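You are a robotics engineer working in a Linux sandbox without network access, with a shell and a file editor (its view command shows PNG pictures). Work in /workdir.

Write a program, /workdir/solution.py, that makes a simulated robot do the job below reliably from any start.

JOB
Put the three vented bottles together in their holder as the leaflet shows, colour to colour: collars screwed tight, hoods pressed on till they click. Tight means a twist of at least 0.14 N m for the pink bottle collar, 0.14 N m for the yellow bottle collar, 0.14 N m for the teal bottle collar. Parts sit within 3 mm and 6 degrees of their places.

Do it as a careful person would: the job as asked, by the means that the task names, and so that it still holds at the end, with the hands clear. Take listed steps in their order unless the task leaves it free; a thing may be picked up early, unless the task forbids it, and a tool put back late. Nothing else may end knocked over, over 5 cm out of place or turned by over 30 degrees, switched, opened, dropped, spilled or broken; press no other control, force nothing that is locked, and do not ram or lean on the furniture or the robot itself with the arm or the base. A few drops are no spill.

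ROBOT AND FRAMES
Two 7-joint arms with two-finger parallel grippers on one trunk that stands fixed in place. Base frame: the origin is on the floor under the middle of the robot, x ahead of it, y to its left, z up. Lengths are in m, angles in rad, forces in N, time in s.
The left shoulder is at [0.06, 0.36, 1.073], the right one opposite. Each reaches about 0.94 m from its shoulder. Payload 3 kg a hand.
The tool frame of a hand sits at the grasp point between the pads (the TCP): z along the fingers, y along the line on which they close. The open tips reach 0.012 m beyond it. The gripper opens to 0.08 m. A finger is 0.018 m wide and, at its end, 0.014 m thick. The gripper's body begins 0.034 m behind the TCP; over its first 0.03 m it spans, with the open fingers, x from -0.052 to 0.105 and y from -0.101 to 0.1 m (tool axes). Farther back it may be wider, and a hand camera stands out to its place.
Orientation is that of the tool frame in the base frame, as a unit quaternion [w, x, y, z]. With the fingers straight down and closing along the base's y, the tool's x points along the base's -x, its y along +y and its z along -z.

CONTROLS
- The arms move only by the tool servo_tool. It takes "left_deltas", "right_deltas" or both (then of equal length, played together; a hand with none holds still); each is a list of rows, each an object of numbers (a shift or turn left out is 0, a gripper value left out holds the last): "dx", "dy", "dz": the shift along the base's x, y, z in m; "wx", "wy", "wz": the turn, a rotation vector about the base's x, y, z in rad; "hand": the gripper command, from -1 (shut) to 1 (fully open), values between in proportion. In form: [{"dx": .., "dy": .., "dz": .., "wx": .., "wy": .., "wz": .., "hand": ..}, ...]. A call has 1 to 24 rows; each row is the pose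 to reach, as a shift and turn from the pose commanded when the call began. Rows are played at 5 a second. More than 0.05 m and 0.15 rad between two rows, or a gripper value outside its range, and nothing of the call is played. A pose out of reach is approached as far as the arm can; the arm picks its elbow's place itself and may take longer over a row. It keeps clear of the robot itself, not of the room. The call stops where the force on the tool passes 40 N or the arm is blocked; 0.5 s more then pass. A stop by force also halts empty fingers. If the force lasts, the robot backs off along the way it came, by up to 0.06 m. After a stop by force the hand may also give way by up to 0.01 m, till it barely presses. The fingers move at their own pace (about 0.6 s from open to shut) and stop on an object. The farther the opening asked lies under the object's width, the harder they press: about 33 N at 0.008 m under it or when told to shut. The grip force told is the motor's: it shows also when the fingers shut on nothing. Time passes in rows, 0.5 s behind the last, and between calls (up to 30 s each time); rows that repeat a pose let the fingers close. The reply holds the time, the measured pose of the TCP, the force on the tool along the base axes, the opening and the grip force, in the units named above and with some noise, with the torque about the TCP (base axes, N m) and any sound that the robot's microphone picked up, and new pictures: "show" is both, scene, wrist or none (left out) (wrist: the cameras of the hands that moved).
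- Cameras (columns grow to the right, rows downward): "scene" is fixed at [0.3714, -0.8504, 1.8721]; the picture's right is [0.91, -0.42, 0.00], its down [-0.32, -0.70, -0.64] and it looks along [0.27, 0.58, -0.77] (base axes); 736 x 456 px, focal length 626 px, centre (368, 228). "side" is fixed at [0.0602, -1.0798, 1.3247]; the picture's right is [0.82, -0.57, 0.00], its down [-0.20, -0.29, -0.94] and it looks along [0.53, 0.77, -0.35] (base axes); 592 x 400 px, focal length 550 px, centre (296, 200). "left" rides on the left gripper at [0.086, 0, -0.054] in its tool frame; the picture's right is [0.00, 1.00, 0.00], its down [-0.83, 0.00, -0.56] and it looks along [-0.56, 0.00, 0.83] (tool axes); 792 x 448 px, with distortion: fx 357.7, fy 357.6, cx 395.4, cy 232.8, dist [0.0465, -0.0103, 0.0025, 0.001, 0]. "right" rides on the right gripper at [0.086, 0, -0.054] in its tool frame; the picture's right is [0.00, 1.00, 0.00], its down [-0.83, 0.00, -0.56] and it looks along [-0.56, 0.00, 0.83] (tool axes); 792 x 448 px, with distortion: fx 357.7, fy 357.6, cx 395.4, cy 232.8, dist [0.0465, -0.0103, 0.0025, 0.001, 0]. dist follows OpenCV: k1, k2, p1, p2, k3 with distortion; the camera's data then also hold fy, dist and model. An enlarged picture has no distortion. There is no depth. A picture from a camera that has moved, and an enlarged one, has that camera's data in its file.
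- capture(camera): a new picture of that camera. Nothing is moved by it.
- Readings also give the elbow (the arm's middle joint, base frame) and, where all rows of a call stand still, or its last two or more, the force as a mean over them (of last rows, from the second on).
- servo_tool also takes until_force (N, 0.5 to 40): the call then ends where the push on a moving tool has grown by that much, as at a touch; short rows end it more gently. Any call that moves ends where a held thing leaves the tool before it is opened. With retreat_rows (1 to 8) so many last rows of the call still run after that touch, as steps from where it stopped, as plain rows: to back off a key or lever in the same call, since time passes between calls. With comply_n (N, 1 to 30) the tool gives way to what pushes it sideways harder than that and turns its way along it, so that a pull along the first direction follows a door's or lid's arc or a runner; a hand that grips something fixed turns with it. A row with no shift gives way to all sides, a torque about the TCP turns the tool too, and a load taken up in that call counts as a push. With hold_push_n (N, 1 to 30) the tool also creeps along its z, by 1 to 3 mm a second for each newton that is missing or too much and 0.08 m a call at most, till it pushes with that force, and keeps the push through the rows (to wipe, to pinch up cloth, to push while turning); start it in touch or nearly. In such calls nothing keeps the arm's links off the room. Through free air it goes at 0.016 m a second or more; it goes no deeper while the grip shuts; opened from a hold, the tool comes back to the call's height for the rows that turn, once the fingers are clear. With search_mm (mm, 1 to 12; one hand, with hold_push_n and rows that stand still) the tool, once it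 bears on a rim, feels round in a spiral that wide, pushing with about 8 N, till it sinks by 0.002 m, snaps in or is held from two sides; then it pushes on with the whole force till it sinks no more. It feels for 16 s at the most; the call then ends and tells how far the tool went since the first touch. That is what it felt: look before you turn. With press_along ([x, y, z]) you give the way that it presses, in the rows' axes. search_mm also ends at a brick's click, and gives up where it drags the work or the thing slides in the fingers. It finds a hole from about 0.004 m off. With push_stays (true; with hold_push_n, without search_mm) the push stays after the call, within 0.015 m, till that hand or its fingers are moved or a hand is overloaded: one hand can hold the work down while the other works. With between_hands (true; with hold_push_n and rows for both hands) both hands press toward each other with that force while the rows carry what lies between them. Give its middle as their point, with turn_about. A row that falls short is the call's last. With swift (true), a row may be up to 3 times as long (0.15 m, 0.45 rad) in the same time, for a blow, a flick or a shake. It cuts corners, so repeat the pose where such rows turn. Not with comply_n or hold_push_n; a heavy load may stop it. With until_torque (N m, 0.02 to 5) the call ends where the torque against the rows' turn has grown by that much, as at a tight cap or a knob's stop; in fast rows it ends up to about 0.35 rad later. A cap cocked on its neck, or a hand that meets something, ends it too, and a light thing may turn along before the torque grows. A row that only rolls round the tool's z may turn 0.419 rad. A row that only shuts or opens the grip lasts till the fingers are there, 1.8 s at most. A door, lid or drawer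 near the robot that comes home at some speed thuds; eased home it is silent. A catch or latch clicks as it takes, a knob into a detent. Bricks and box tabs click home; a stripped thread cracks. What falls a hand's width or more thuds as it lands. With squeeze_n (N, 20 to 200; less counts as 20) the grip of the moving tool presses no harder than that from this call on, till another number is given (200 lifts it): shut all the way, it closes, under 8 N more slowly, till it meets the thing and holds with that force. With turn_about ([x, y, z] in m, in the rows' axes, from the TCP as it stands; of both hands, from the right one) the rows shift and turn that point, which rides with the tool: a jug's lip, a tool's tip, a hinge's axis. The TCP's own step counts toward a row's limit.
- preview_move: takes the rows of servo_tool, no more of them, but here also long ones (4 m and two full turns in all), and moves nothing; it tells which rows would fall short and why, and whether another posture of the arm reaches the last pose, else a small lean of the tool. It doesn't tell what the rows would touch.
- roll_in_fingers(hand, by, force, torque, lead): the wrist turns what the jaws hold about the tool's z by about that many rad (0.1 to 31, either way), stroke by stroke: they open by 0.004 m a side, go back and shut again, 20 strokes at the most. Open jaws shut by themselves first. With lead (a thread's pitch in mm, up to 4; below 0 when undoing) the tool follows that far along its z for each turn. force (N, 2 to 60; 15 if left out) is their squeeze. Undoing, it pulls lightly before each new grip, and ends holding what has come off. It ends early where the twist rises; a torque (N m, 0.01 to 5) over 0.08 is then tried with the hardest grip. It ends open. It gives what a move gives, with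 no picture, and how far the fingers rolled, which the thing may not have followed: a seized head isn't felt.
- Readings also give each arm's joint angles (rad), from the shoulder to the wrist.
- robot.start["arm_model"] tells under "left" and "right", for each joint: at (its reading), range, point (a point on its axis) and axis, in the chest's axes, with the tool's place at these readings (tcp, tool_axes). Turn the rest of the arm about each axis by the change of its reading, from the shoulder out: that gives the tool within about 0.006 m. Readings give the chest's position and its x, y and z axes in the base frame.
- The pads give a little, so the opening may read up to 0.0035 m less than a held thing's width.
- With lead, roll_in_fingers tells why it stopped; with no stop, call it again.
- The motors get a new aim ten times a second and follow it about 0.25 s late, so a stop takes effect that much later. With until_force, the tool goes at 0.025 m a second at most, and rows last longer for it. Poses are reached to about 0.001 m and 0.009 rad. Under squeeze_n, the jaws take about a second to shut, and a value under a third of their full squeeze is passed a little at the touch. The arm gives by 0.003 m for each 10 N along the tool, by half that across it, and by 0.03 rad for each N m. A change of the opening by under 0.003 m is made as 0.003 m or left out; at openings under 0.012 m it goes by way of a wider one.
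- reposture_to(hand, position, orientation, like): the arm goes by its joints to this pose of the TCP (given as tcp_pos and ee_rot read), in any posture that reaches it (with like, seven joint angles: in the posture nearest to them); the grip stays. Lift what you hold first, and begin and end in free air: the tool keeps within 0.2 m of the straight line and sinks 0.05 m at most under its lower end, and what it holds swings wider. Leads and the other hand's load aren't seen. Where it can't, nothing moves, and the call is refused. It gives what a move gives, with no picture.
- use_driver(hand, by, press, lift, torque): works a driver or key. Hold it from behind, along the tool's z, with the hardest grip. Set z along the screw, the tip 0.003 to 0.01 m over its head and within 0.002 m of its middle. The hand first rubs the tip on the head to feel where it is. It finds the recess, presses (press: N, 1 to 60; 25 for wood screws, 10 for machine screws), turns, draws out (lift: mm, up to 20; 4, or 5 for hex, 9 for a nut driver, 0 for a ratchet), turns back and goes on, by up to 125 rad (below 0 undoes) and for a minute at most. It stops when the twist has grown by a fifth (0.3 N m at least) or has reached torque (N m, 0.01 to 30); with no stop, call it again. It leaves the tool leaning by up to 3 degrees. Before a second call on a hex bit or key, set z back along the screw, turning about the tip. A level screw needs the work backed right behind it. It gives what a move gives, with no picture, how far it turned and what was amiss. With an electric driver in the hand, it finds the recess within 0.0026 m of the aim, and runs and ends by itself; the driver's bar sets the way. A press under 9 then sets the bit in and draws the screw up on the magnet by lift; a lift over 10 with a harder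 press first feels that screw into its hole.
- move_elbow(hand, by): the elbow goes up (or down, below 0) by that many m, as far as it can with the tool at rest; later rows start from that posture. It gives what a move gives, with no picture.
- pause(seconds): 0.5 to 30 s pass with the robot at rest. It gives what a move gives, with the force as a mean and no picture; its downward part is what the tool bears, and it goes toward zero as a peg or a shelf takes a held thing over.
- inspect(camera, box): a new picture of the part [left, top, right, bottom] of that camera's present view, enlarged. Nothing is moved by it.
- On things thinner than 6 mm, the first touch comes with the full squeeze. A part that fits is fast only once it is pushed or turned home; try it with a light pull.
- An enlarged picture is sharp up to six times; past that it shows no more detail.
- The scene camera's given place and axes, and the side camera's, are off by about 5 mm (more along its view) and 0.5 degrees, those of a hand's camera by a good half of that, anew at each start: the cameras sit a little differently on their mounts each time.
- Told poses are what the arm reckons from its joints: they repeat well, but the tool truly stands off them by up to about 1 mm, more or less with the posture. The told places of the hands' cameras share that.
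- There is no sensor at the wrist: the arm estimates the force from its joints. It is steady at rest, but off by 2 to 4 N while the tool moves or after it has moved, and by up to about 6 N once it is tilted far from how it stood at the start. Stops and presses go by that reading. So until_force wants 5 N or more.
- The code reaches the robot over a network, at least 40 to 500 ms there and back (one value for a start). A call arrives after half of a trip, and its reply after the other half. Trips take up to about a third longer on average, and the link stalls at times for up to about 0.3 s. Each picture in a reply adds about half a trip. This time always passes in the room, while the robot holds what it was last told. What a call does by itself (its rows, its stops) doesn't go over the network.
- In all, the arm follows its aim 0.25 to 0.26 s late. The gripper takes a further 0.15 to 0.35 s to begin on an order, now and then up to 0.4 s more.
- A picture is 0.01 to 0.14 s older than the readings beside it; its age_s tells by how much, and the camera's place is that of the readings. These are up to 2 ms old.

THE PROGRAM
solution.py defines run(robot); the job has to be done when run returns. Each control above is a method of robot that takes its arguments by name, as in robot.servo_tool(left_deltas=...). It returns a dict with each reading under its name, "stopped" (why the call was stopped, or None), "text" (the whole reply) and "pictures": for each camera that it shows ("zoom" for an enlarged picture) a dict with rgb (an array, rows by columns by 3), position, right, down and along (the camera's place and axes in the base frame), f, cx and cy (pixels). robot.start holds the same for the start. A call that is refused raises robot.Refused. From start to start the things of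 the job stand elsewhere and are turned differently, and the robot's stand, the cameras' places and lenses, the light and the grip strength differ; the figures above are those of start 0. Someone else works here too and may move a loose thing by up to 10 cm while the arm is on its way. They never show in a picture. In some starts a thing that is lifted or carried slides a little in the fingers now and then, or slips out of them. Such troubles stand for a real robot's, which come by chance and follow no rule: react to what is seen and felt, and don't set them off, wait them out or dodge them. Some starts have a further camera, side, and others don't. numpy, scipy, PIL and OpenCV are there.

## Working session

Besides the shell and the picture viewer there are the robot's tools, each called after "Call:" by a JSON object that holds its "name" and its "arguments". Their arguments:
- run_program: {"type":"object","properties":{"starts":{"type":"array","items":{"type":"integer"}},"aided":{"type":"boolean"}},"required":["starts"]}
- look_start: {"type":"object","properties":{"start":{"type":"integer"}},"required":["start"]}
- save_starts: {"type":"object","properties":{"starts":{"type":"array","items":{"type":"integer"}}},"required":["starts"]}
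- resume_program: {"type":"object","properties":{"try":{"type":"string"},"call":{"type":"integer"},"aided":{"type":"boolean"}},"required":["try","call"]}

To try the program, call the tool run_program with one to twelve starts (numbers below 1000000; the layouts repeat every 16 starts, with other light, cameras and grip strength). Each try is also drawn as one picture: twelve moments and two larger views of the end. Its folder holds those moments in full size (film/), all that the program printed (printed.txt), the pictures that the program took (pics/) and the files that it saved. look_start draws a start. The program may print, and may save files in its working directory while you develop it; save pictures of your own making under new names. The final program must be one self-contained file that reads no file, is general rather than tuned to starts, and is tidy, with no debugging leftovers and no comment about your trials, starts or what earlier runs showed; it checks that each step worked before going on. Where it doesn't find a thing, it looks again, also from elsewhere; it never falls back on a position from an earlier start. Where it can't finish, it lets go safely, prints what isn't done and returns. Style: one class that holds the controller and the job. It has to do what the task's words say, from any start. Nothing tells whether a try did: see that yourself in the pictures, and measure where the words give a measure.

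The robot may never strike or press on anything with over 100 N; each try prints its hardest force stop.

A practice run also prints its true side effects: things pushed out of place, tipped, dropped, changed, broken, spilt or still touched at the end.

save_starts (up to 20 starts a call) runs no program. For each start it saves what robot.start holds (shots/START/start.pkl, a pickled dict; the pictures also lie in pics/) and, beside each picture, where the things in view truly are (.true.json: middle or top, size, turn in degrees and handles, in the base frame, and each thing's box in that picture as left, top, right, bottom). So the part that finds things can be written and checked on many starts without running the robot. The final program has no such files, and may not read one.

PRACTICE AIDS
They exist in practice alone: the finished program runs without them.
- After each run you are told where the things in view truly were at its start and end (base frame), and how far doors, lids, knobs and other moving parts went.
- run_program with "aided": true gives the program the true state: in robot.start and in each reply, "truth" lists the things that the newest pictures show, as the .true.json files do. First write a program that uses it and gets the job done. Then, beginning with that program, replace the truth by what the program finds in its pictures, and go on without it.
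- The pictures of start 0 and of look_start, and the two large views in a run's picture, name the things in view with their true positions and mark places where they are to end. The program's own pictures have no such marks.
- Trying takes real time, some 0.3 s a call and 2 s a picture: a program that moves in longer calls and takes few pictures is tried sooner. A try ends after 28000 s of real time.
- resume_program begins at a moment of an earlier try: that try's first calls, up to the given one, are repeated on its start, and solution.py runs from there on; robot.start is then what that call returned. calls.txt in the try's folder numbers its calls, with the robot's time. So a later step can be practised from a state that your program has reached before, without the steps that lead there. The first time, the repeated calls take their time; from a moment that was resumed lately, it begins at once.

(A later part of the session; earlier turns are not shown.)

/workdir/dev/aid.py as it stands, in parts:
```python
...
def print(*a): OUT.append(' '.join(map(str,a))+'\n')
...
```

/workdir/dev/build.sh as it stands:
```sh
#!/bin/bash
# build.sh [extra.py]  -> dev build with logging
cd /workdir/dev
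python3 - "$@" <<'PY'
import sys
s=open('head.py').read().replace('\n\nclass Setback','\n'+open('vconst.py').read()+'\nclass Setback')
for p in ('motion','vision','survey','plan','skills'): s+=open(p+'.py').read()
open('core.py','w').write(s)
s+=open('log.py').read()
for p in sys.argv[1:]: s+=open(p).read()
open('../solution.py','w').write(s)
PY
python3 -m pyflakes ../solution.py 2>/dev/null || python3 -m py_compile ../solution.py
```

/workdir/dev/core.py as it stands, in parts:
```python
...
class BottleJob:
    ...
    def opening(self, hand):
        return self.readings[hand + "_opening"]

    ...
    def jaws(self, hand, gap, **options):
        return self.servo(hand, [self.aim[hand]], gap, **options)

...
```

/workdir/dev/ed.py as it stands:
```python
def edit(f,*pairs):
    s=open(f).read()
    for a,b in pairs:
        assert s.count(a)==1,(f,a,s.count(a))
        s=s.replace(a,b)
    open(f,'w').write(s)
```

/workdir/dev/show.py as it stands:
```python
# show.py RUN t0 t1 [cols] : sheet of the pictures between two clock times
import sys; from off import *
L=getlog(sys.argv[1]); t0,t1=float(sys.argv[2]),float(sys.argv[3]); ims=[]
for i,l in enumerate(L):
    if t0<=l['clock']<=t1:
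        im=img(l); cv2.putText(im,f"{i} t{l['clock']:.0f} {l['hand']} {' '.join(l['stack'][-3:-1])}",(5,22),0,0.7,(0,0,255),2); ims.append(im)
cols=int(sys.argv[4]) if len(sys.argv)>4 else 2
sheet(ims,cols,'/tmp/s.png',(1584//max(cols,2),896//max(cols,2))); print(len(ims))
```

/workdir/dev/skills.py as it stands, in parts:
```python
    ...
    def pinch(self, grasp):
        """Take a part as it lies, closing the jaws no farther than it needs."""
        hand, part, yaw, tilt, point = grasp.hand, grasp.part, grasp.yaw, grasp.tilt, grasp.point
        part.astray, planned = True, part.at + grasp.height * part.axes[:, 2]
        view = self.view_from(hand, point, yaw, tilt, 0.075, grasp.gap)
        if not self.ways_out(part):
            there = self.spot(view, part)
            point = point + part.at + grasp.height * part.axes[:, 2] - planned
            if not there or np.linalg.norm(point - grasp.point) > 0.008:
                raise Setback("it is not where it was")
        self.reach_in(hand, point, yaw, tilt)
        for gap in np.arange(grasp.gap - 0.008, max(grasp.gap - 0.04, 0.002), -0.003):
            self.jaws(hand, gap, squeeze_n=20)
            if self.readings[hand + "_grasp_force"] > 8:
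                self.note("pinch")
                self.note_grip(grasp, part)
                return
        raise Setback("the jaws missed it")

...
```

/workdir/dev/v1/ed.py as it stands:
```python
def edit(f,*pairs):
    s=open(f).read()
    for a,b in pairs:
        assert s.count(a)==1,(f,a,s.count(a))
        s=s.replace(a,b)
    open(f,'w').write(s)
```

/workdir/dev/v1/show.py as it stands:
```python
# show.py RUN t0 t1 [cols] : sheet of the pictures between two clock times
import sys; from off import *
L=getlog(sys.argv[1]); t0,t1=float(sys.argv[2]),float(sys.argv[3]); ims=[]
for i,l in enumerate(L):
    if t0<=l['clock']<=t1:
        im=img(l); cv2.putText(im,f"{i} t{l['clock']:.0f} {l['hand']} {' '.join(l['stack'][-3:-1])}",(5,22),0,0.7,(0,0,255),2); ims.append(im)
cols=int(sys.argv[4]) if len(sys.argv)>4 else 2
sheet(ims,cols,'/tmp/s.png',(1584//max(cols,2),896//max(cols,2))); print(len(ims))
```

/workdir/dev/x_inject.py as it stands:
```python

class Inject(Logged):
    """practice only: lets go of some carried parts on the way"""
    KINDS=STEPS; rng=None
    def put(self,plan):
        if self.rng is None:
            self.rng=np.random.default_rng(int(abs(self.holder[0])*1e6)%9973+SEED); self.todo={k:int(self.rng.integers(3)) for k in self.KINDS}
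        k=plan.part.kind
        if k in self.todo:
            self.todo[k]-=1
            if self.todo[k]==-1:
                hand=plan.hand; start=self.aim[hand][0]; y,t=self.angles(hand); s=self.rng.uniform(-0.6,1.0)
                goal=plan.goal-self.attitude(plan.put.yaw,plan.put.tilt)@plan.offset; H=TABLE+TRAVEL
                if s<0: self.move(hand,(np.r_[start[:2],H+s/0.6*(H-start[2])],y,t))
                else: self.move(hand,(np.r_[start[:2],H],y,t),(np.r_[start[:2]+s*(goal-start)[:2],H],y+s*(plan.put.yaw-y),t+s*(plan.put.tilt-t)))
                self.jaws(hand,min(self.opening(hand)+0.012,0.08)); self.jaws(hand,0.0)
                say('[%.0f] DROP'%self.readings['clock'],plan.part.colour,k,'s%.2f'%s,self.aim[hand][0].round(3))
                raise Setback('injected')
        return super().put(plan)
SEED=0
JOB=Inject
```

```bash
cd /workdir/runs; grep -n "" 032_start41/out.txt | awk -F'[][]' '$2>=255 && $2<=520' | cut -c1-230; echo; grep -n "" 032_start39/out.txt | awk -F'[][]' '($2>=80 && $2<=112)||($2>=210 && $2<=345)' | cut -c1-200; echo;  grep -n "" 032_start42/out.txt | awk -F'[][]' '$2>=555 && $2<=610' | cut -c1-200
```

```text
36:[257] lower short=0.009 F[0.0, 0.9, 0.6] z0.8814 o0.0063 g29.8 TOUCH
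37:[260] seated d(0.1 0.5 0.2) lean0.012 det1.00 s0.94/1.00 err(-0.6 -1.0 0.2) tt0
38:[260] plan None teat [ 0.609 -0.258  0.744] lean0.00 c0.0 right -> teal pick -0.02 0.00 put -0.02 0.00
39:[266] SETBACK why=it is not where it was
40:[282] guess d(-4.6 10.3 14.6) lean0.247 det1.00 s0.48/1.00 err(-52.3 -145.5 14.1) tt0 at=[ 0.5227 -0.3329  0.7586] like=0.482
41:[288] guess d(-2.1 4.7 -4.6) lean0.187 det1.00 s0.45/1.00 err(-54.9 -146.6 -4.9) tt0 at=[ 0.5252 -0.3384  0.7394] like=0.4531
42:[293] guess d(-7.3 11.2 23.3) lean2.383 det1.00 s0.44/1.00 err(-47.6 -147.8 -6.0) tt0 at=[ 0.52   -0.3319  0.7673] like=0.4397
43:[298] guess d(-1.8 4.6 -5.1) lean0.358 det1.00 s0.51/1.00 err(-46.6 -144.1 -6.1) tt0 at=[ 0.5255 -0.3386  0.7389] like=0.507
44:[307] guess d(0.7 14.9 0.0) lean0.000 det1.00 s0.95/0.55 err(-1.0 -0.8 0.0) tt0 at=[ 0.576  -0.1918  0.744 ] like=0.7048
45:[307] plan None teat [ 0.694 -0.258  0.744] lean0.00 c0.0 right -> yellow pick -0.04 0.00 put -0.00 0.00
46:[322] pick d(0.0 -0.9 -0.0) lean0.002 det0.68 s0.83/0.63 err(-0.5 -0.8 -0.0) tt0 F[0.2, 0.4, 1.6] z0.7783 o0.007 g16.8 
47:[328] held d(0.0 0.5 1.1) lean0.009 det0.72 s0.86/0.65 err(-0.9 -0.5 -0.0) tt0
48:[332] lower short=0.0105 F[0.2, 0.3, 1.2] z0.8819 o0.007 g17.6 TOUCH
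49:[335] seated d(-0.6 0.9 0.2) lean0.015 det1.00 s0.92/1.00 err(-0.5 -0.5 0.2) tt0
50:[335] plan None teat [ 0.576 -0.192  0.744] lean0.00 c1000.0
51:[335] draw None teat right c5.9 yaw-1.57 tilt-0.96 h0.018 d0.007 (0.1 -27.7 1.2)
52:[369] pinch F[-0.1, -2.8, 1.3] z0.7654 o0.0229 g9.2 
53:[371] pinch F[-0.6, -0.4, 0.3] z0.7664 o0.0233 g9.2 
54:[392] guess d(0.6 3.8 0.0) lean0.000 det1.00 s0.93/0.81 err(-0.2 -0.0 0.0) tt0 at=[ 0.5758 -0.22    0.744 ] like=0.8373
55:[392] plan None teat [ 0.576 -0.22   0.744] lean0.00 c1000.0
56:[392] draw None teat right c1.6 yaw-1.57 tilt-0.61 h0.031 d0.004 (0.0 -18.0 2.0)
57:[417] pinch F[0.2, -0.3, 4.5] z0.7795 o0.0089 g17.1 
58:[418] !! right [0.5753, -0.2221, 0.7793] 0.0118 [] stopped in row 1 (right hand): the held thing left the tool; the commanded pose is now the measured 
59:[418] pinch F[-1.0, -1.0, 1.0] z0.7793 o0.0118 g0.0 stopped in row 1 (right hand): the held thing left the tool; the commanded pose is now the measured 
60:[439] guess d(0.5 4.6 0.0) lean0.000 det1.00 s0.89/0.78 err(-0.3 -1.0 0.0) tt0 at=[ 0.5747 -0.217   0.744 ] like=0.7874
61:[439] plan None teat [ 0.575 -0.217  0.744] lean0.00 c1000.0
62:[439] draw None teat right c1.8 yaw-1.57 tilt-0.70 h0.031 d0.004 (0.0 -20.1 2.0)
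63:[461] !! right [0.5751, -0.2197, 0.7791] 0.0129 [] stopped in row 1 (right hand): the force on the tool passed its limit at 40 N (the readings are from
64:[466] pinch F[0.6, -1.3, 3.7] z0.7797 o0.0067 g17.6 
65:[468] pinch F[-0.5, -0.3, 1.7] z0.7815 o0.007 g18.5 
66:[488] guess d(0.1 -0.1 0.0) lean0.000 det1.00 s0.89/1.00 err(-1.1 -0.1 0.0) tt0 at=[ 0.5749 -0.2361  0.744 ] like=0.8852
67:[488] plan None teat [ 0.575 -0.236  0.744] lean0.00 c0.3 right -> teal pick 1.34 0.00 put -0.02 0.00
68:[501] pick d(0.4 0.6 -0.0) lean0.000 det0.69 s0.80/0.66 err(-0.7 -0.3 0.0) tt0 F[0.4, 0.8, 1.0] z0.7794 o0.007 g17.1 
69:[507] held d(-0.0 -1.2 2.6) lean0.005 det0.68 s0.93/0.68 err(-1.7 -1.0 0.4) tt0
70:[511] lower short=0.0107 F[-0.5, 0.3, 0.9] z0.8847 o0.0074 g34.8 TOUCH
71:[513] seated d(-0.4 0.3 -0.1) lean0.017 det1.00 s0.93/1.00 err(-1.2 -0.4 -0.1) tt0
72:[513] plan teal collar [ 0.609 -0.337  0.744] lean0.00 c0.6 right -> teal pick 1.14 0.00 put -0.02 0.00

9:[88] pick d(0.5 0.6 -0.0) lean0.001 det1.00 s0.91/1.00 err(-0.0 0.5 0.0) tt0 F[0.6, 0.1, 2.0] z0.8297 o0.0394 g25.6 
10:[93] held d(0.0 0.3 0.6) lean0.004 det1.00 s0.83/1.00 err(-0.7 1.3 -0.0) tt0
11:[96] lower short=0.022 F[-0.2, 0.0, 1.7] z0.8563 o0.0394 g25.6 TOUCH
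12:[98] seated d(-0.9 -0.5 -0.4) lean0.008 det1.00 s0.32/1.00 err(0.6 0.8 -0.4) tt0
13:[98] SETBACK why=it did not stay as it was put
14:[106] seated d(-0.9 -0.3 -0.7) lean0.009 det1.00 s0.45/1.00 err(0.7 -0.4 -0.7) tt0
15:[106] plan pink bottle [0.612 0.283 0.744] lean0.00 c0.0 left -> pink pick -0.04 0.00 put 0.03 0.00
36:[215] pick d(-0.5 -0.8 0.0) lean0.001 det0.70 s0.77/0.64 err(0.9 -1.2 0.0) tt1 F[-0.1, 0.0, 0.4] z0.779 o0.0066 g22.7 
37:[219] held d(0.0 0.2 2.4) lean0.001 det0.72 s0.90/0.67 err(1.9 -1.5 -2.0) tt1
38:[222] lower short=0.008 F[0.3, -0.9, -1.1] z0.8814 o0.0066 g23.0 TOUCH
39:[225] seated d(2.7 0.2 0.7) lean0.118 det1.00 s0.58/1.00 err(7.9 0.9 -4.5) tt21
40:[225] SETBACK why=it did not stay as it was put
41:[226] seated d(2.7 0.5 1.1) lean0.270 det1.00 s0.52/1.00 err(5.4 1.5 -4.5) tt21
42:[228] seated d(2.1 -2.4 1.2) lean0.263 det1.00 s0.58/1.00 err(5.7 1.5 -4.4) tt21
43:[237] guess d(4.2 0.5 67.0) lean0.368 det1.00 s0.74/1.00 err(0.1 -1.1 0.8) tt21 at=[ 0.6501 -0.0495  0.843 ] like=0.7391
44:[237] plan None teat [ 0.61  -0.259  0.744] lean0.00 c0.0 right -> pink pick -0.02 0.00 put -0.01 0.00
45:[250] pick d(0.9 -1.0 -0.0) lean0.000 det0.69 s0.84/0.65 err(-0.6 -1.1 0.0) tt0 F[0.1, 0.3, -0.2] z0.7788 o0.007 g29.4 
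46:[255] held d(0.0 0.9 1.0) lean0.004 det0.69 s0.76/0.66 err(0.2 -0.7 -0.5) tt0
47:[258] lower short=0.0102 F[1.5, 0.5, 1.3] z0.882 o0.0066 g28.5 TOUCH
48:[260] seated d(-1.1 0.5 -0.3) lean0.020 det1.00 s0.88/1.00 err(-0.6 -0.7 -0.3) tt0
49:[260] plan None teat [ 0.525 -0.258  0.744] lean0.00 c0.0 right -> yellow pick 0.01 0.00 put -0.00 0.00
50:[272] pick d(-0.4 -0.7 -0.0) lean0.000 det0.70 s0.93/0.63 err(1.3 -1.2 0.0) tt1 F[1.0, -0.3, -1.3] z0.7792 o0.0066 g23.7 
51:[277] held d(-0.0 0.3 2.8) lean0.003 det0.72 s0.85/0.68 err(1.3 -1.4 -2.1) tt1
52:[280] lower short=0.005 F[0.6, 0.2, -1.1] z0.879 o0.0097 g22.7 TOUCH
53:[282] seated d(-0.6 0.0 -0.1) lean0.012 det1.00 s0.90/1.00 err(0.1 -1.3 -0.1) tt0
54:[282] plan None teat [ 0.65  -0.05   0.843] lean0.37 c1000.0
55:[282] right None teat left c0.6 yaw0.25 tilt0.26 h0.031 d0.004 -> 0 yaw0.03 tilt-0.11 z0.775
56:[310] SETBACK why=the jaws missed it
57:[320] seated d(1.1 0.4 0.1) lean0.001 det1.00 s0.88/1.00 err(-0.9 -0.9 0.1) tt0
58:[320] plan teal collar [ 0.609 -0.337  0.744] lean0.00 c0.6 right -> teal pick 1.04 0.00 put -0.02 0.00
59:[331] pick d(0.5 -0.8 -0.0) lean0.000 det1.00 s0.72/0.54 err(-0.3 -1.2 -0.2) tt0 F[0.5, -0.4, -0.6] z0.7603 o0.0503 g25.6 
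60:[335] held d(0.0 -0.4 -0.0) lean0.006 det1.00 s0.58/0.54 err(0.0 -0.9 0.4) tt0
61:[340] lower short=0.005 F[-0.4, 0.8, -1.0] z0.8503 o0.0503 g26.1 TOUCH
62:[343] wiggle short=0.0003 F[-1.9, -0.1, 6.2] z0.8456 o0.0503 g25.8 

93:[558] stroke turned=9.9403 stops=1 F[-1.3, 1.0, 3.5] z0.8441 o0.0501 g41.1 TORQUE
94:[562] stroke turned=9.9914 stops=2 F[-1.7, -0.1, 3.2] z0.8442 o0.0501 g41.0 TORQUE
95:[567] screwed d(0.1 0.1 -0.2) lean0.001 det1.00 s0.91/1.00 err(0.6 -0.9 -0.4) tt0
96:[567] plan pink collar [ 0.838 -0.409  0.744] lean0.00 c5.6 right -> pink pick -0.56 0.44 put 0.02 0.44
97:[576] SETBACK why=stopped in row 8 (right hand): the force on the tool changed by as much as was asked; the 
98:[585] guess d(-0.0 0.7 0.0) lean0.000 det1.00 s0.93/1.00 err(0.6 -2.0 -0.2) tt0 at=[ 0.8366 -0.414   0.744 ] like=1.3194
99:[585] plan pink collar [ 0.837 -0.414  0.744] lean0.00 c4.8 right -> pink pick 0.83 0.35 put 0.72 0.35
100:[595] pick d(-0.6 -0.1 0.2) lean0.001 det0.99 s0.57/0.76 err(-1.1 -2.7 -0.2) tt0 F[0.5, 3.3, 2.0] z0.7621 o0.0498 g24.5 
101:[601] held d(0.0 0.3 0.1) lean0.006 det0.99 s0.88/0.76 err(-0.2 -1.9 0.4) tt0
102:[605] lower short=0.0004 F[0.8, 2.2, 1.6] z0.8476 o0.0496 g23.5 TOUCH
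103:[608] seated d(-0.1 0.1 0.1) lean0.007 det1.00 s0.92/1.00 err(-0.0 -1.6 -0.1) tt0
104:[608] strokes left 0.00 1.21..-1.39
```

```bash
cd /workdir/runs; awk '{print}' 032_start41/calls.txt | awk -F'[ ,]+' 'NR>=1' | grep -n "" | sed -n '1,3p'; grep -n -E " (4[0-6][0-9])\.[0-9]" 032_start41/calls.txt | cut -c1-200 | head -50
```

```text
1:1 1.7 s servo_tool
2:2 3.2 s servo_tool
3:3 3.5 s capture
229:229 401.0 s servo_tool
230:230 404.8 s servo_tool
231:231 405.1 s capture
232:232 406.2 s servo_tool
233:233 408.8 s servo_tool
234:234 411.0 s servo_tool
235:235 412.5 s servo_tool
236:236 413.9 s servo_tool
237:237 415.4 s servo_tool
238:238 417.0 s servo_tool
239:239 417.7 s servo_tool
240:240 418.9 s servo_tool
241:241 420.4 s servo_tool
242:242 425.0 s servo_tool
243:243 425.3 s capture
244:244 438.6 s servo_tool
245:245 438.9 s capture
246:246 443.0 s preview_move
247:247 448.1 s servo_tool
248:248 452.4 s servo_tool
249:249 452.7 s capture
250:250 453.9 s servo_tool
251:251 456.5 s servo_tool
252:252 458.5 s servo_tool
253:253 460.0 s servo_tool
254:254 461.1 s servo_tool
255:255 462.6 s servo_tool
256:256 464.2 s servo_tool
257:257 465.7 s servo_tool
258:258 467.5 s servo_tool
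259:259 468.8 s servo_tool
```

```bash
cd /workdir/dev; cat mkresume.py | cut -c1-220 | head -30; python3 show.py 032_start41 340 500 3
```

```text
# mkresume.py RUN clock > extra : class Resumed with the state of the last picture before that time
import sys,base64; from util import *
L=[l for l in getlog(sys.argv[1]) if l['clock']<=float(sys.argv[2])]
print(f'''
import base64
STATE=pickle.loads(base64.b64decode({base64.b64encode(L[-1]['state'])!r}))
class Resumed(Logged):
    def __init__(self,robot):
        robot.start.setdefault('arm_model',{{h:{{'point':[[0.06,0.36*SIDE[h],0]]}} for h in HANDS}})
        robot.start.setdefault('chest position',[0,0,1.073])
        super().__init__(robot); self.__dict__.update(STATE)
        if self.layout is None:
            self.layout=self.footing(self.holder)
            if (self.trays[0].at-self.rack.at)@self.rack.axes[:,1]<0: self.rack.axes=self.rack.axes*(-1,-1,1)
            for p in self.parts: p.__dict__.update(fast=bool(p.well),astray=False,clicked=False,turned=0.0,tries=0)
    def survey(self): pass
JOB=Resumed
''')
11
```

View /tmp/s.png

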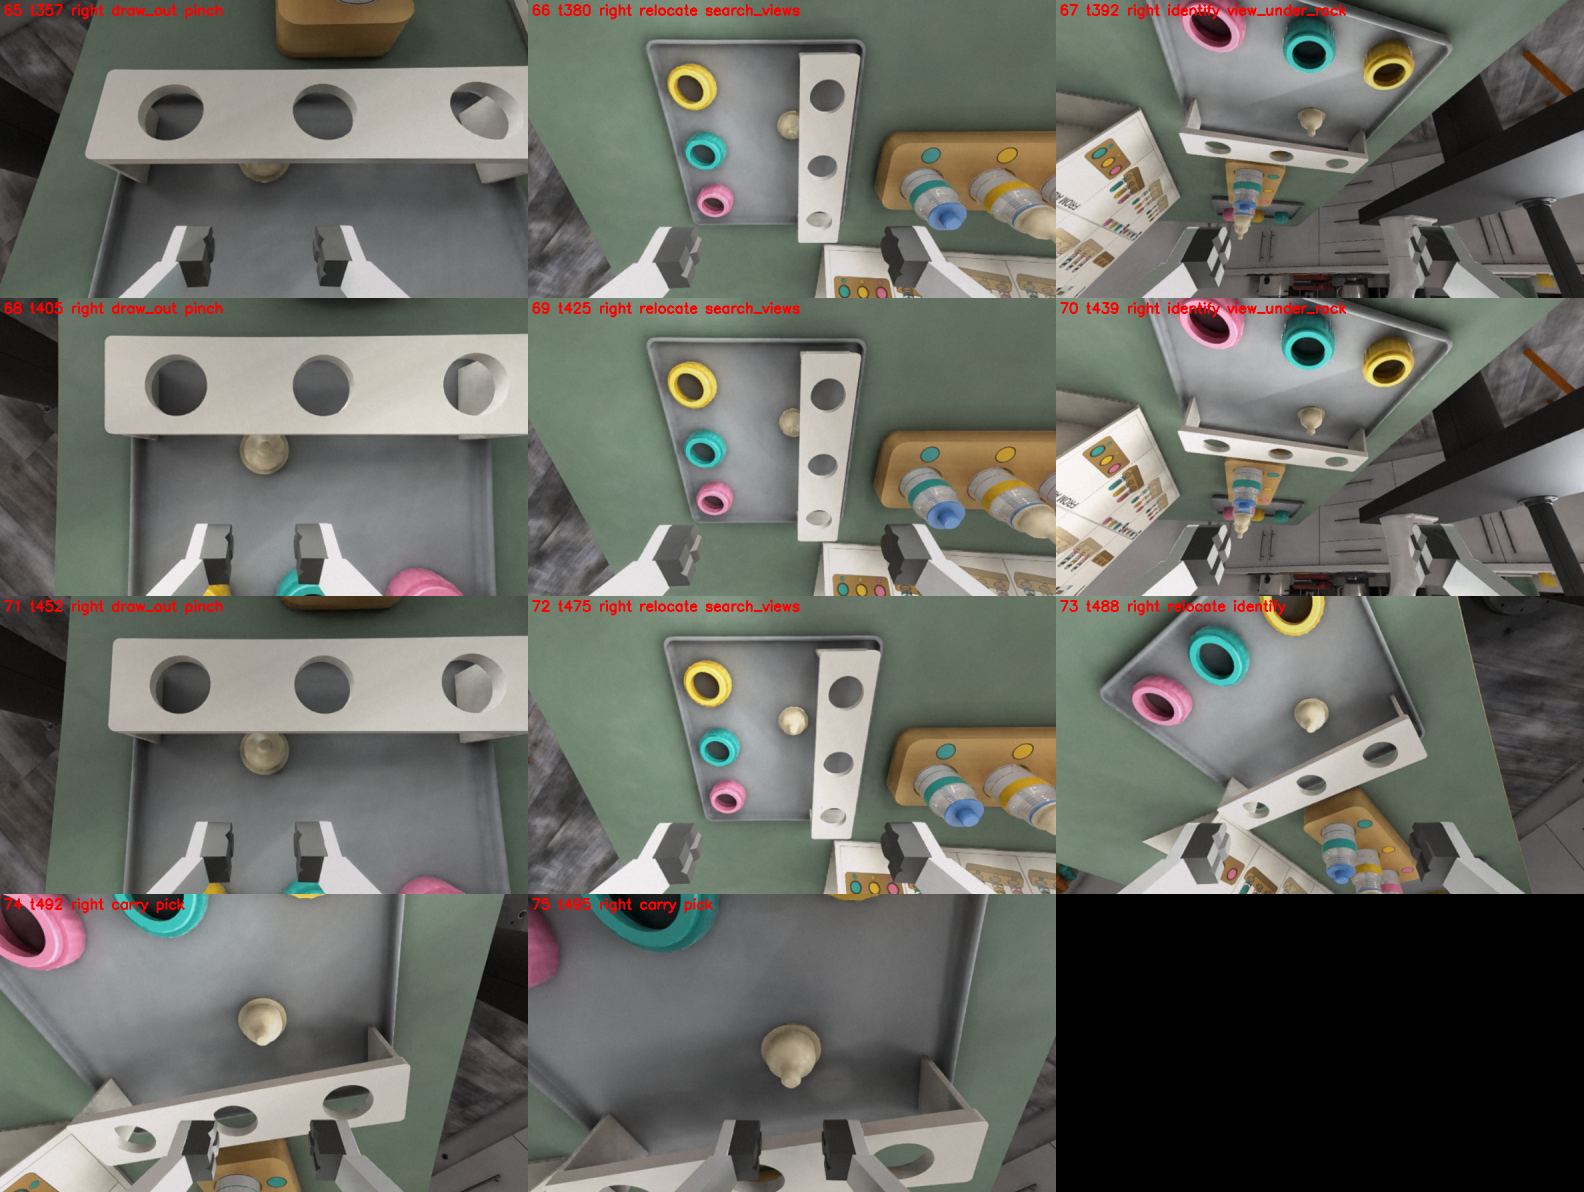

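```bash
cd /workdir; cat > solution.py <<'EOF'
import numpy as np
def run(robot):
    s=robot.start
    print(s['right_tcp_pos'],s['right_opening'],s['right_wrist_force'])
    for gap in (0.015,0.012,0.009,0.006):
        r=robot.servo_tool(right_deltas=[dict(hand=gap/0.04-1)],squeeze_n=20)
        print(gap,r['clock'],r['right_tcp_pos'],r['right_opening'],r['right_grasp_force'],r['right_wrist_force'],r['stopped'])
        robot.capture(camera='right')
        r=robot.pause(seconds=1.0)
        print('   after pause',r['right_opening'],r['right_grasp_force'],r['right_wrist_force'])
EOF
```

```text
(no output)
```

Call:
{"name": "resume_program", "arguments": {"try": "032_start41", "call": 252, "aided": true}}

```text
start 41: the program ran to its end; ended at 473 s after 12 calls; force stops 0; side effects: wj teat1 is still touched; picture: runs/033_start41/film.png
truly, at the start (base frame, m): bamboo bottle holder middle [0.641, 0.042, 0.758], turned -90.0 degrees; pink vented bottle middle [0.61, 0.282, 0.787], turned -90.0 degrees; blue vent tube middle [0.525, -0.183, 0.78], turned -90.0 degrees; latex teat middle [0.525, -0.258, 0.761], turned -90.0 degrees; yellow vented bottle middle [0.695, 0.282, 0.787], turned -90.0 degrees; blue vent tube middle [0.61, -0.183, 0.78], turned -90.0 degrees; latex teat middle [0.61, -0.258, 0.761], turned -90.0 degrees; teal vented bottle middle [0.525, 0.282, 0.787], turned -90.0 degrees; blue vent tube middle [0.695, -0.183, 0.78], turned -90.0 degrees; latex teat middle [0.695, -0.258, 0.761], turned -90.0 degrees; pink bottle collar middle [0.695, -0.336, 0.755], turned -135.0 degrees; pink bottle hood middle [0.695, 0.375, 0.762], turned -135.0 degrees; yellow bottle collar middle [0.525, -0.336, 0.755], turned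 -135.0 degrees; yellow bottle hood middle [0.61, 0.375, 0.762], turned -135.0 degrees; teal bottle collar middle [0.61, -0.336, 0.755], turned -135.0 degrees; teal bottle hood middle [0.525, 0.375, 0.762], turned -135.0 degrees
truly, at the end (base frame, m): bamboo bottle holder middle [0.641, 0.042, 0.758], turned -90.0 degrees; pink vented bottle middle [0.652, 0.132, 0.791], turned -85.0 degrees; blue vent tube middle [0.651, -0.048, 0.816], turned -91.0 degrees; latex teat middle [0.652, 0.133, 0.853], turned -101.0 degrees; yellow vented bottle middle [0.652, 0.042, 0.791], turned -88.0 degrees; blue vent tube middle [0.652, 0.043, 0.816], turned -90.0 degrees; latex teat middle [0.575, -0.213, 0.761], turned -99.0 degrees; teal vented bottle middle [0.651, -0.048, 0.791], turned -91.0 degrees; blue vent tube middle [0.652, 0.132, 0.816], turned -89.0 degrees; latex teat middle [0.651, 0.043, 0.853], turned -54.0 degrees; pink bottle collar middle [0.695, -0.335, 0.755], turned -135.0 degrees; pink bottle hood middle [0.695, 0.375, 0.762], turned -135.0 degrees; yellow bottle collar middle [0.525, -0.334, 0.755], turned -135.0 degrees; yellow bottle hood middle [0.61, 0.375, 0.762], turned -135.0 degrees; teal bottle collar middle [0.61, -0.335, 0.755], turned -135.0 degrees; teal bottle hood middle [0.525, 0.375, 0.762], turned -135.0 degrees
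[0.5752, -0.2198, 0.7779] 0.0189 [0.0, -1.6, 1.0]
0.015 460.0 [0.5752, -0.2199, 0.778] 0.0152 0.0 [-0.1, -0.8, 1.7] None
   after pause 0.0148 0.0 [-0.3, -0.8, 1.7]
0.012 463.6 [0.5751, -0.2202, 0.7785] 0.0118 0.2 [0.2, -1.2, 2.9] None
   after pause 0.0118 0.3 [0.0, -1.3, 2.6]
0.009 467.3 [0.575, -0.2204, 0.7784] 0.0096 5.1 [0.6, -1.8, 3.7] None
   after pause 0.0092 3.4 [0.8, -1.7, 4.7]
0.006 470.9 [0.5747, -0.2204, 0.7786] 0.007 15.8 [-0.9, -1.4, 2.8] None
   after pause 0.007 14.6 [-0.7, -1.3, 2.7]
```

```bash
cd /workdir; cat > solution.py <<'EOF'
import numpy as np
def run(robot):
    for seq in ((0.017,0.014,0.011,0.008,0.005),(0.020,0.017,0.014,0.011,0.008,0.005),(0.020,0.0165,0.013,0.0),(0.020,0.0165,0.013,0.0)):
        for gap in seq:
            r=robot.servo_tool(right_deltas=[dict(hand=gap/0.04-1)],squeeze_n=20)
            print(gap,r['clock'],r['right_tcp_pos'],r['right_opening'],r['right_grasp_force'],r['right_wrist_force'],r['stopped'])
        r=robot.pause(seconds=1.0)
        print('   after pause',r['right_opening'],r['right_grasp_force'],r['right_wrist_force'])
        robot.servo_tool(right_deltas=[dict(hand=0.028/0.04-1)],squeeze_n=20)
EOF
```

```text
(no output)
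```

Call:
{"name": "resume_program", "arguments": {"try": "032_start41", "call": 252, "aided": true}}

```text
start 41: the program ran to its end; ended at 498 s after 27 calls; force stops 1, the hardest at 40 N; side effects: none; picture: runs/034_start41/film.png
truly, at the start (base frame, m): bamboo bottle holder middle [0.641, 0.042, 0.758], turned -90.0 degrees; pink vented bottle middle [0.61, 0.282, 0.787], turned -90.0 degrees; blue vent tube middle [0.525, -0.183, 0.78], turned -90.0 degrees; latex teat middle [0.525, -0.258, 0.761], turned -90.0 degrees; yellow vented bottle middle [0.695, 0.282, 0.787], turned -90.0 degrees; blue vent tube middle [0.61, -0.183, 0.78], turned -90.0 degrees; latex teat middle [0.61, -0.258, 0.761], turned -90.0 degrees; teal vented bottle middle [0.525, 0.282, 0.787], turned -90.0 degrees; blue vent tube middle [0.695, -0.183, 0.78], turned -90.0 degrees; latex teat middle [0.695, -0.258, 0.761], turned -90.0 degrees; pink bottle collar middle [0.695, -0.336, 0.755], turned -135.0 degrees; pink bottle hood middle [0.695, 0.375, 0.762], turned -135.0 degrees; yellow bottle collar middle [0.525, -0.336, 0.755], turned -135.0 degrees; yellow bottle hood middle [0.61, 0.375, 0.762], turned -135.0 degrees; teal bottle collar middle [0.61, -0.336, 0.755], turned -135.0 degrees; teal bottle hood middle [0.525, 0.375, 0.762], turned -135.0 degrees
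truly, at the end (base frame, m): bamboo bottle holder middle [0.641, 0.042, 0.758], turned -90.0 degrees; pink vented bottle middle [0.652, 0.132, 0.791], turned -85.0 degrees; blue vent tube middle [0.651, -0.048, 0.816], turned -91.0 degrees; latex teat middle [0.652, 0.133, 0.853], turned -101.0 degrees; yellow vented bottle middle [0.652, 0.042, 0.791], turned -88.0 degrees; blue vent tube middle [0.652, 0.043, 0.816], turned -90.0 degrees; latex teat middle [0.575, -0.215, 0.761], turned -99.0 degrees; teal vented bottle middle [0.651, -0.048, 0.791], turned -91.0 degrees; blue vent tube middle [0.652, 0.132, 0.816], turned -89.0 degrees; latex teat middle [0.651, 0.043, 0.853], turned -54.0 degrees; pink bottle collar middle [0.695, -0.336, 0.755], turned -135.0 degrees; pink bottle hood middle [0.695, 0.375, 0.762], turned -135.0 degrees; yellow bottle collar middle [0.525, -0.335, 0.755], turned -135.0 degrees; yellow bottle hood middle [0.61, 0.375, 0.762], turned -135.0 degrees; teal bottle collar middle [0.61, -0.336, 0.755], turned -135.0 degrees; teal bottle hood middle [0.525, 0.375, 0.762], turned -135.0 degrees
0.017 460.0 [0.5752, -0.2199, 0.7782] 0.0159 0.2 [0.1, -1.0, 1.8] None
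0.014 461.1 [0.5753, -0.2199, 0.7793] 0.0129 0.2 [1.4, -1.9, 4.3] stopped in row 1 (right hand): the force on the tool passed its limit at 40 N (the readings are from after the stop); the commanded pose is now the measured one
0.011 462.6 [0.5753, -0.2199, 0.7797] 0.0111 0.1 [0.7, -1.5, 1.5] None
0.008 464.2 [0.575, -0.2199, 0.7799] 0.0092 5.8 [1.3, -1.4, 1.8] None
0.005 465.7 [0.5751, -0.2199, 0.7798] 0.0067 18.3 [0.6, -1.3, 3.7] None
   after pause 0.007 18.4 [0.7, -1.4, 3.6]
0.02 470.4 [0.5751, -0.22, 0.7798] 0.02 0.1 [0.6, -1.3, 0.8] None
0.017 471.9 [0.5751, -0.22, 0.7798] 0.017 0.1 [0.6, -1.3, 0.8] None
0.014 473.3 [0.5751, -0.22, 0.7798] 0.0141 0.1 [0.6, -1.5, 0.8] None
0.011 474.8 [0.5751, -0.22, 0.7798] 0.0107 0.1 [0.6, -1.5, 0.8] None
0.008 476.3 [0.5751, -0.22, 0.7798] 0.0092 6.3 [0.5, -1.5, 0.9] None
0.005 477.5 [0.5751, -0.22, 0.7798] 0.0067 18.9 [0.5, -1.5, 0.9] None
   after pause 0.007 19.0 [0.7, -1.5, 1.0]
0.02 481.9 [0.5751, -0.22, 0.7798] 0.0196 0.1 [0.7, -1.4, 0.8] None
0.0165 483.4 [0.5751, -0.22, 0.7798] 0.0166 0.0 [0.6, -1.4, 0.8] None
0.013 484.9 [0.5751, -0.22, 0.7798] 0.0126 0.0 [0.5, -1.6, 0.9] None
0.0 486.2 [0.5751, -0.22, 0.7798] 0.007 20.3 [0.6, -1.5, 0.8] None
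   after pause 0.0067 19.3 [0.5, -1.5, 0.8]
0.02 490.8 [0.5751, -0.22, 0.7798] 0.0196 0.1 [0.5, -1.5, 0.9] None
0.0165 492.3 [0.5751, -0.22, 0.7798] 0.0166 0.1 [0.4, -1.5, 0.9] None
0.013 493.8 [0.5751, -0.22, 0.7798] 0.0126 0.0 [0.5, -1.5, 0.9] None
0.0 495.1 [0.575, -0.22, 0.7798] 0.007 19.7 [0.3, -1.5, 1.0] None
   after pause 0.0067 18.9 [0.4, -0.9, 3.3]
```

```bash
cd /workdir/dev; python3 - <<'EOF'
from ed import edit
edit('skills.py',
('''        for gap in np.arange(grasp.gap - 0.008, max(grasp.gap - 0.04, 0.002), -0.003):
            self.jaws(hand, gap, squeeze_n=20)
            if self.readings[hand + "_grasp_force"] > 8:
''','''        for gap in np.arange(grasp.gap - 0.008, max(grasp.gap - 0.04, 0.0085), -0.0035):
            self.jaws(hand, gap if gap > 0.012 else 0.0, squeeze_n=20)
            if self.readings[hand + "_grasp_force"] > 8 and self.opening(hand) > 0.003:
'''))
EOF
cat t_rim.py; python3 show.py 032_start42 568 597 3
```

```text
from off import *
import glob,re,os
g=build(); UP=g['UP']; PARTS=g['PARTS']
for d in sorted(glob.glob('../runs/022_*')+glob.glob('../runs/031_*')):
    run=os.path.basename(d); L=getlog(run); out=open(d+'/out.txt').read()
    for i,l in enumerate(L):
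        if l['stack'][-2:]!=['pick','view_from'] or L[i-1]['stack'][-2:]!=['pick','view_from']: continue
        j=job(g,l); p,ax=l['pose']; tip=p+0.04*ax[:,2]
        part=min((q for q in j.parts if not q.well),key=lambda q:np.linalg.norm(q.at+PARTS[q.kind].grip*UP-tip))
        if part.kind!='collar' or part.colour!='pink' or part.at[2]<0.742: continue
        tr=[t for k in range(i,-1,-1) for t in L[k]['truth'] or [] if 'teat tray' in t['name']][:1]
        yaw=np.arctan2(-ax[0,1],ax[1,1]); tilt=np.arctan2(-ax[2,0],-ax[2,2]); pt=j.grasp_point(part,yaw,tilt)
        hull=j.hand_hull(0.062)@j.attitude(yaw,tilt).T+pt; B=j.obstacles([part]); rim=B[np.isclose(B[:,7],0.754)]
        tc=[t for t in l['truth'] if 'pink bottle collar' in t['name']][0]
        touched=L[i+1]['stack'][-1]!='pick'
        rel=(part.at-j.trays[0].at)@j.trays[0].axes
        print(run,'yaw %.2f tilt %.2f room %.1f rim %.1f'%(yaw,tilt,1000*j.clearance(hull,B),1000*j.clearance(hull,rim)),'collar in tray',(rel[:2]*1000).round(1),'true',((np.array(tc['centre'])-tr[0]['centre'])[:2]*1000).round() if tr else None,tr[0]['size'] if tr else '','TOUCH' if touched else '')
7
```

View /tmp/s.png

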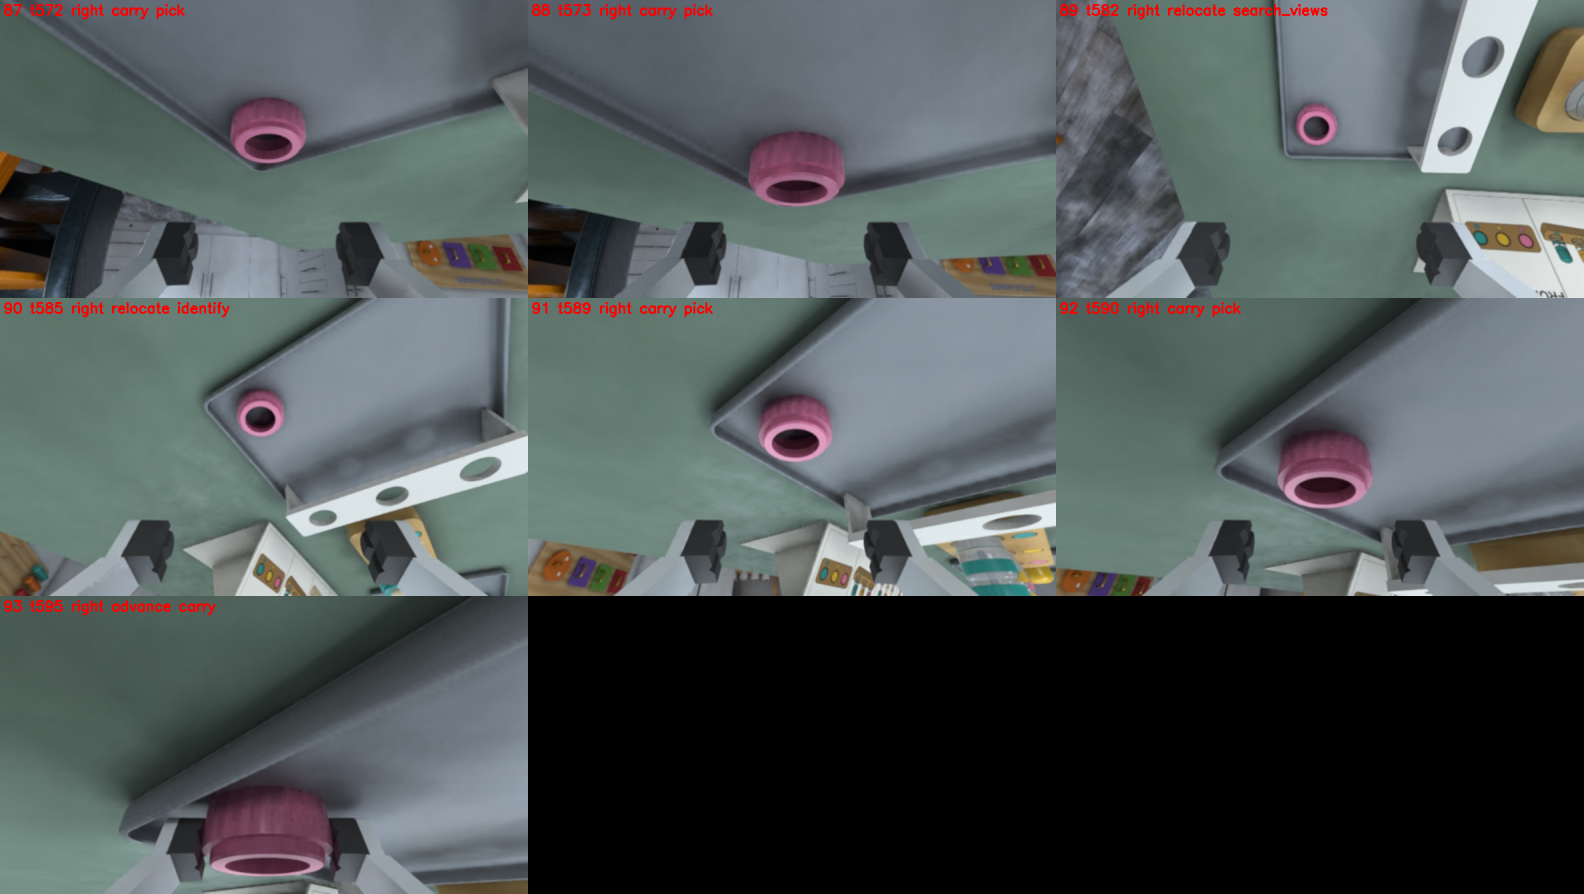

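```bash
cd /workdir/dev; sed -i 's/^SEED=0/SEED=11/' x_inject.py; ./build.sh x_inject.py
```

```text
(no output)
```

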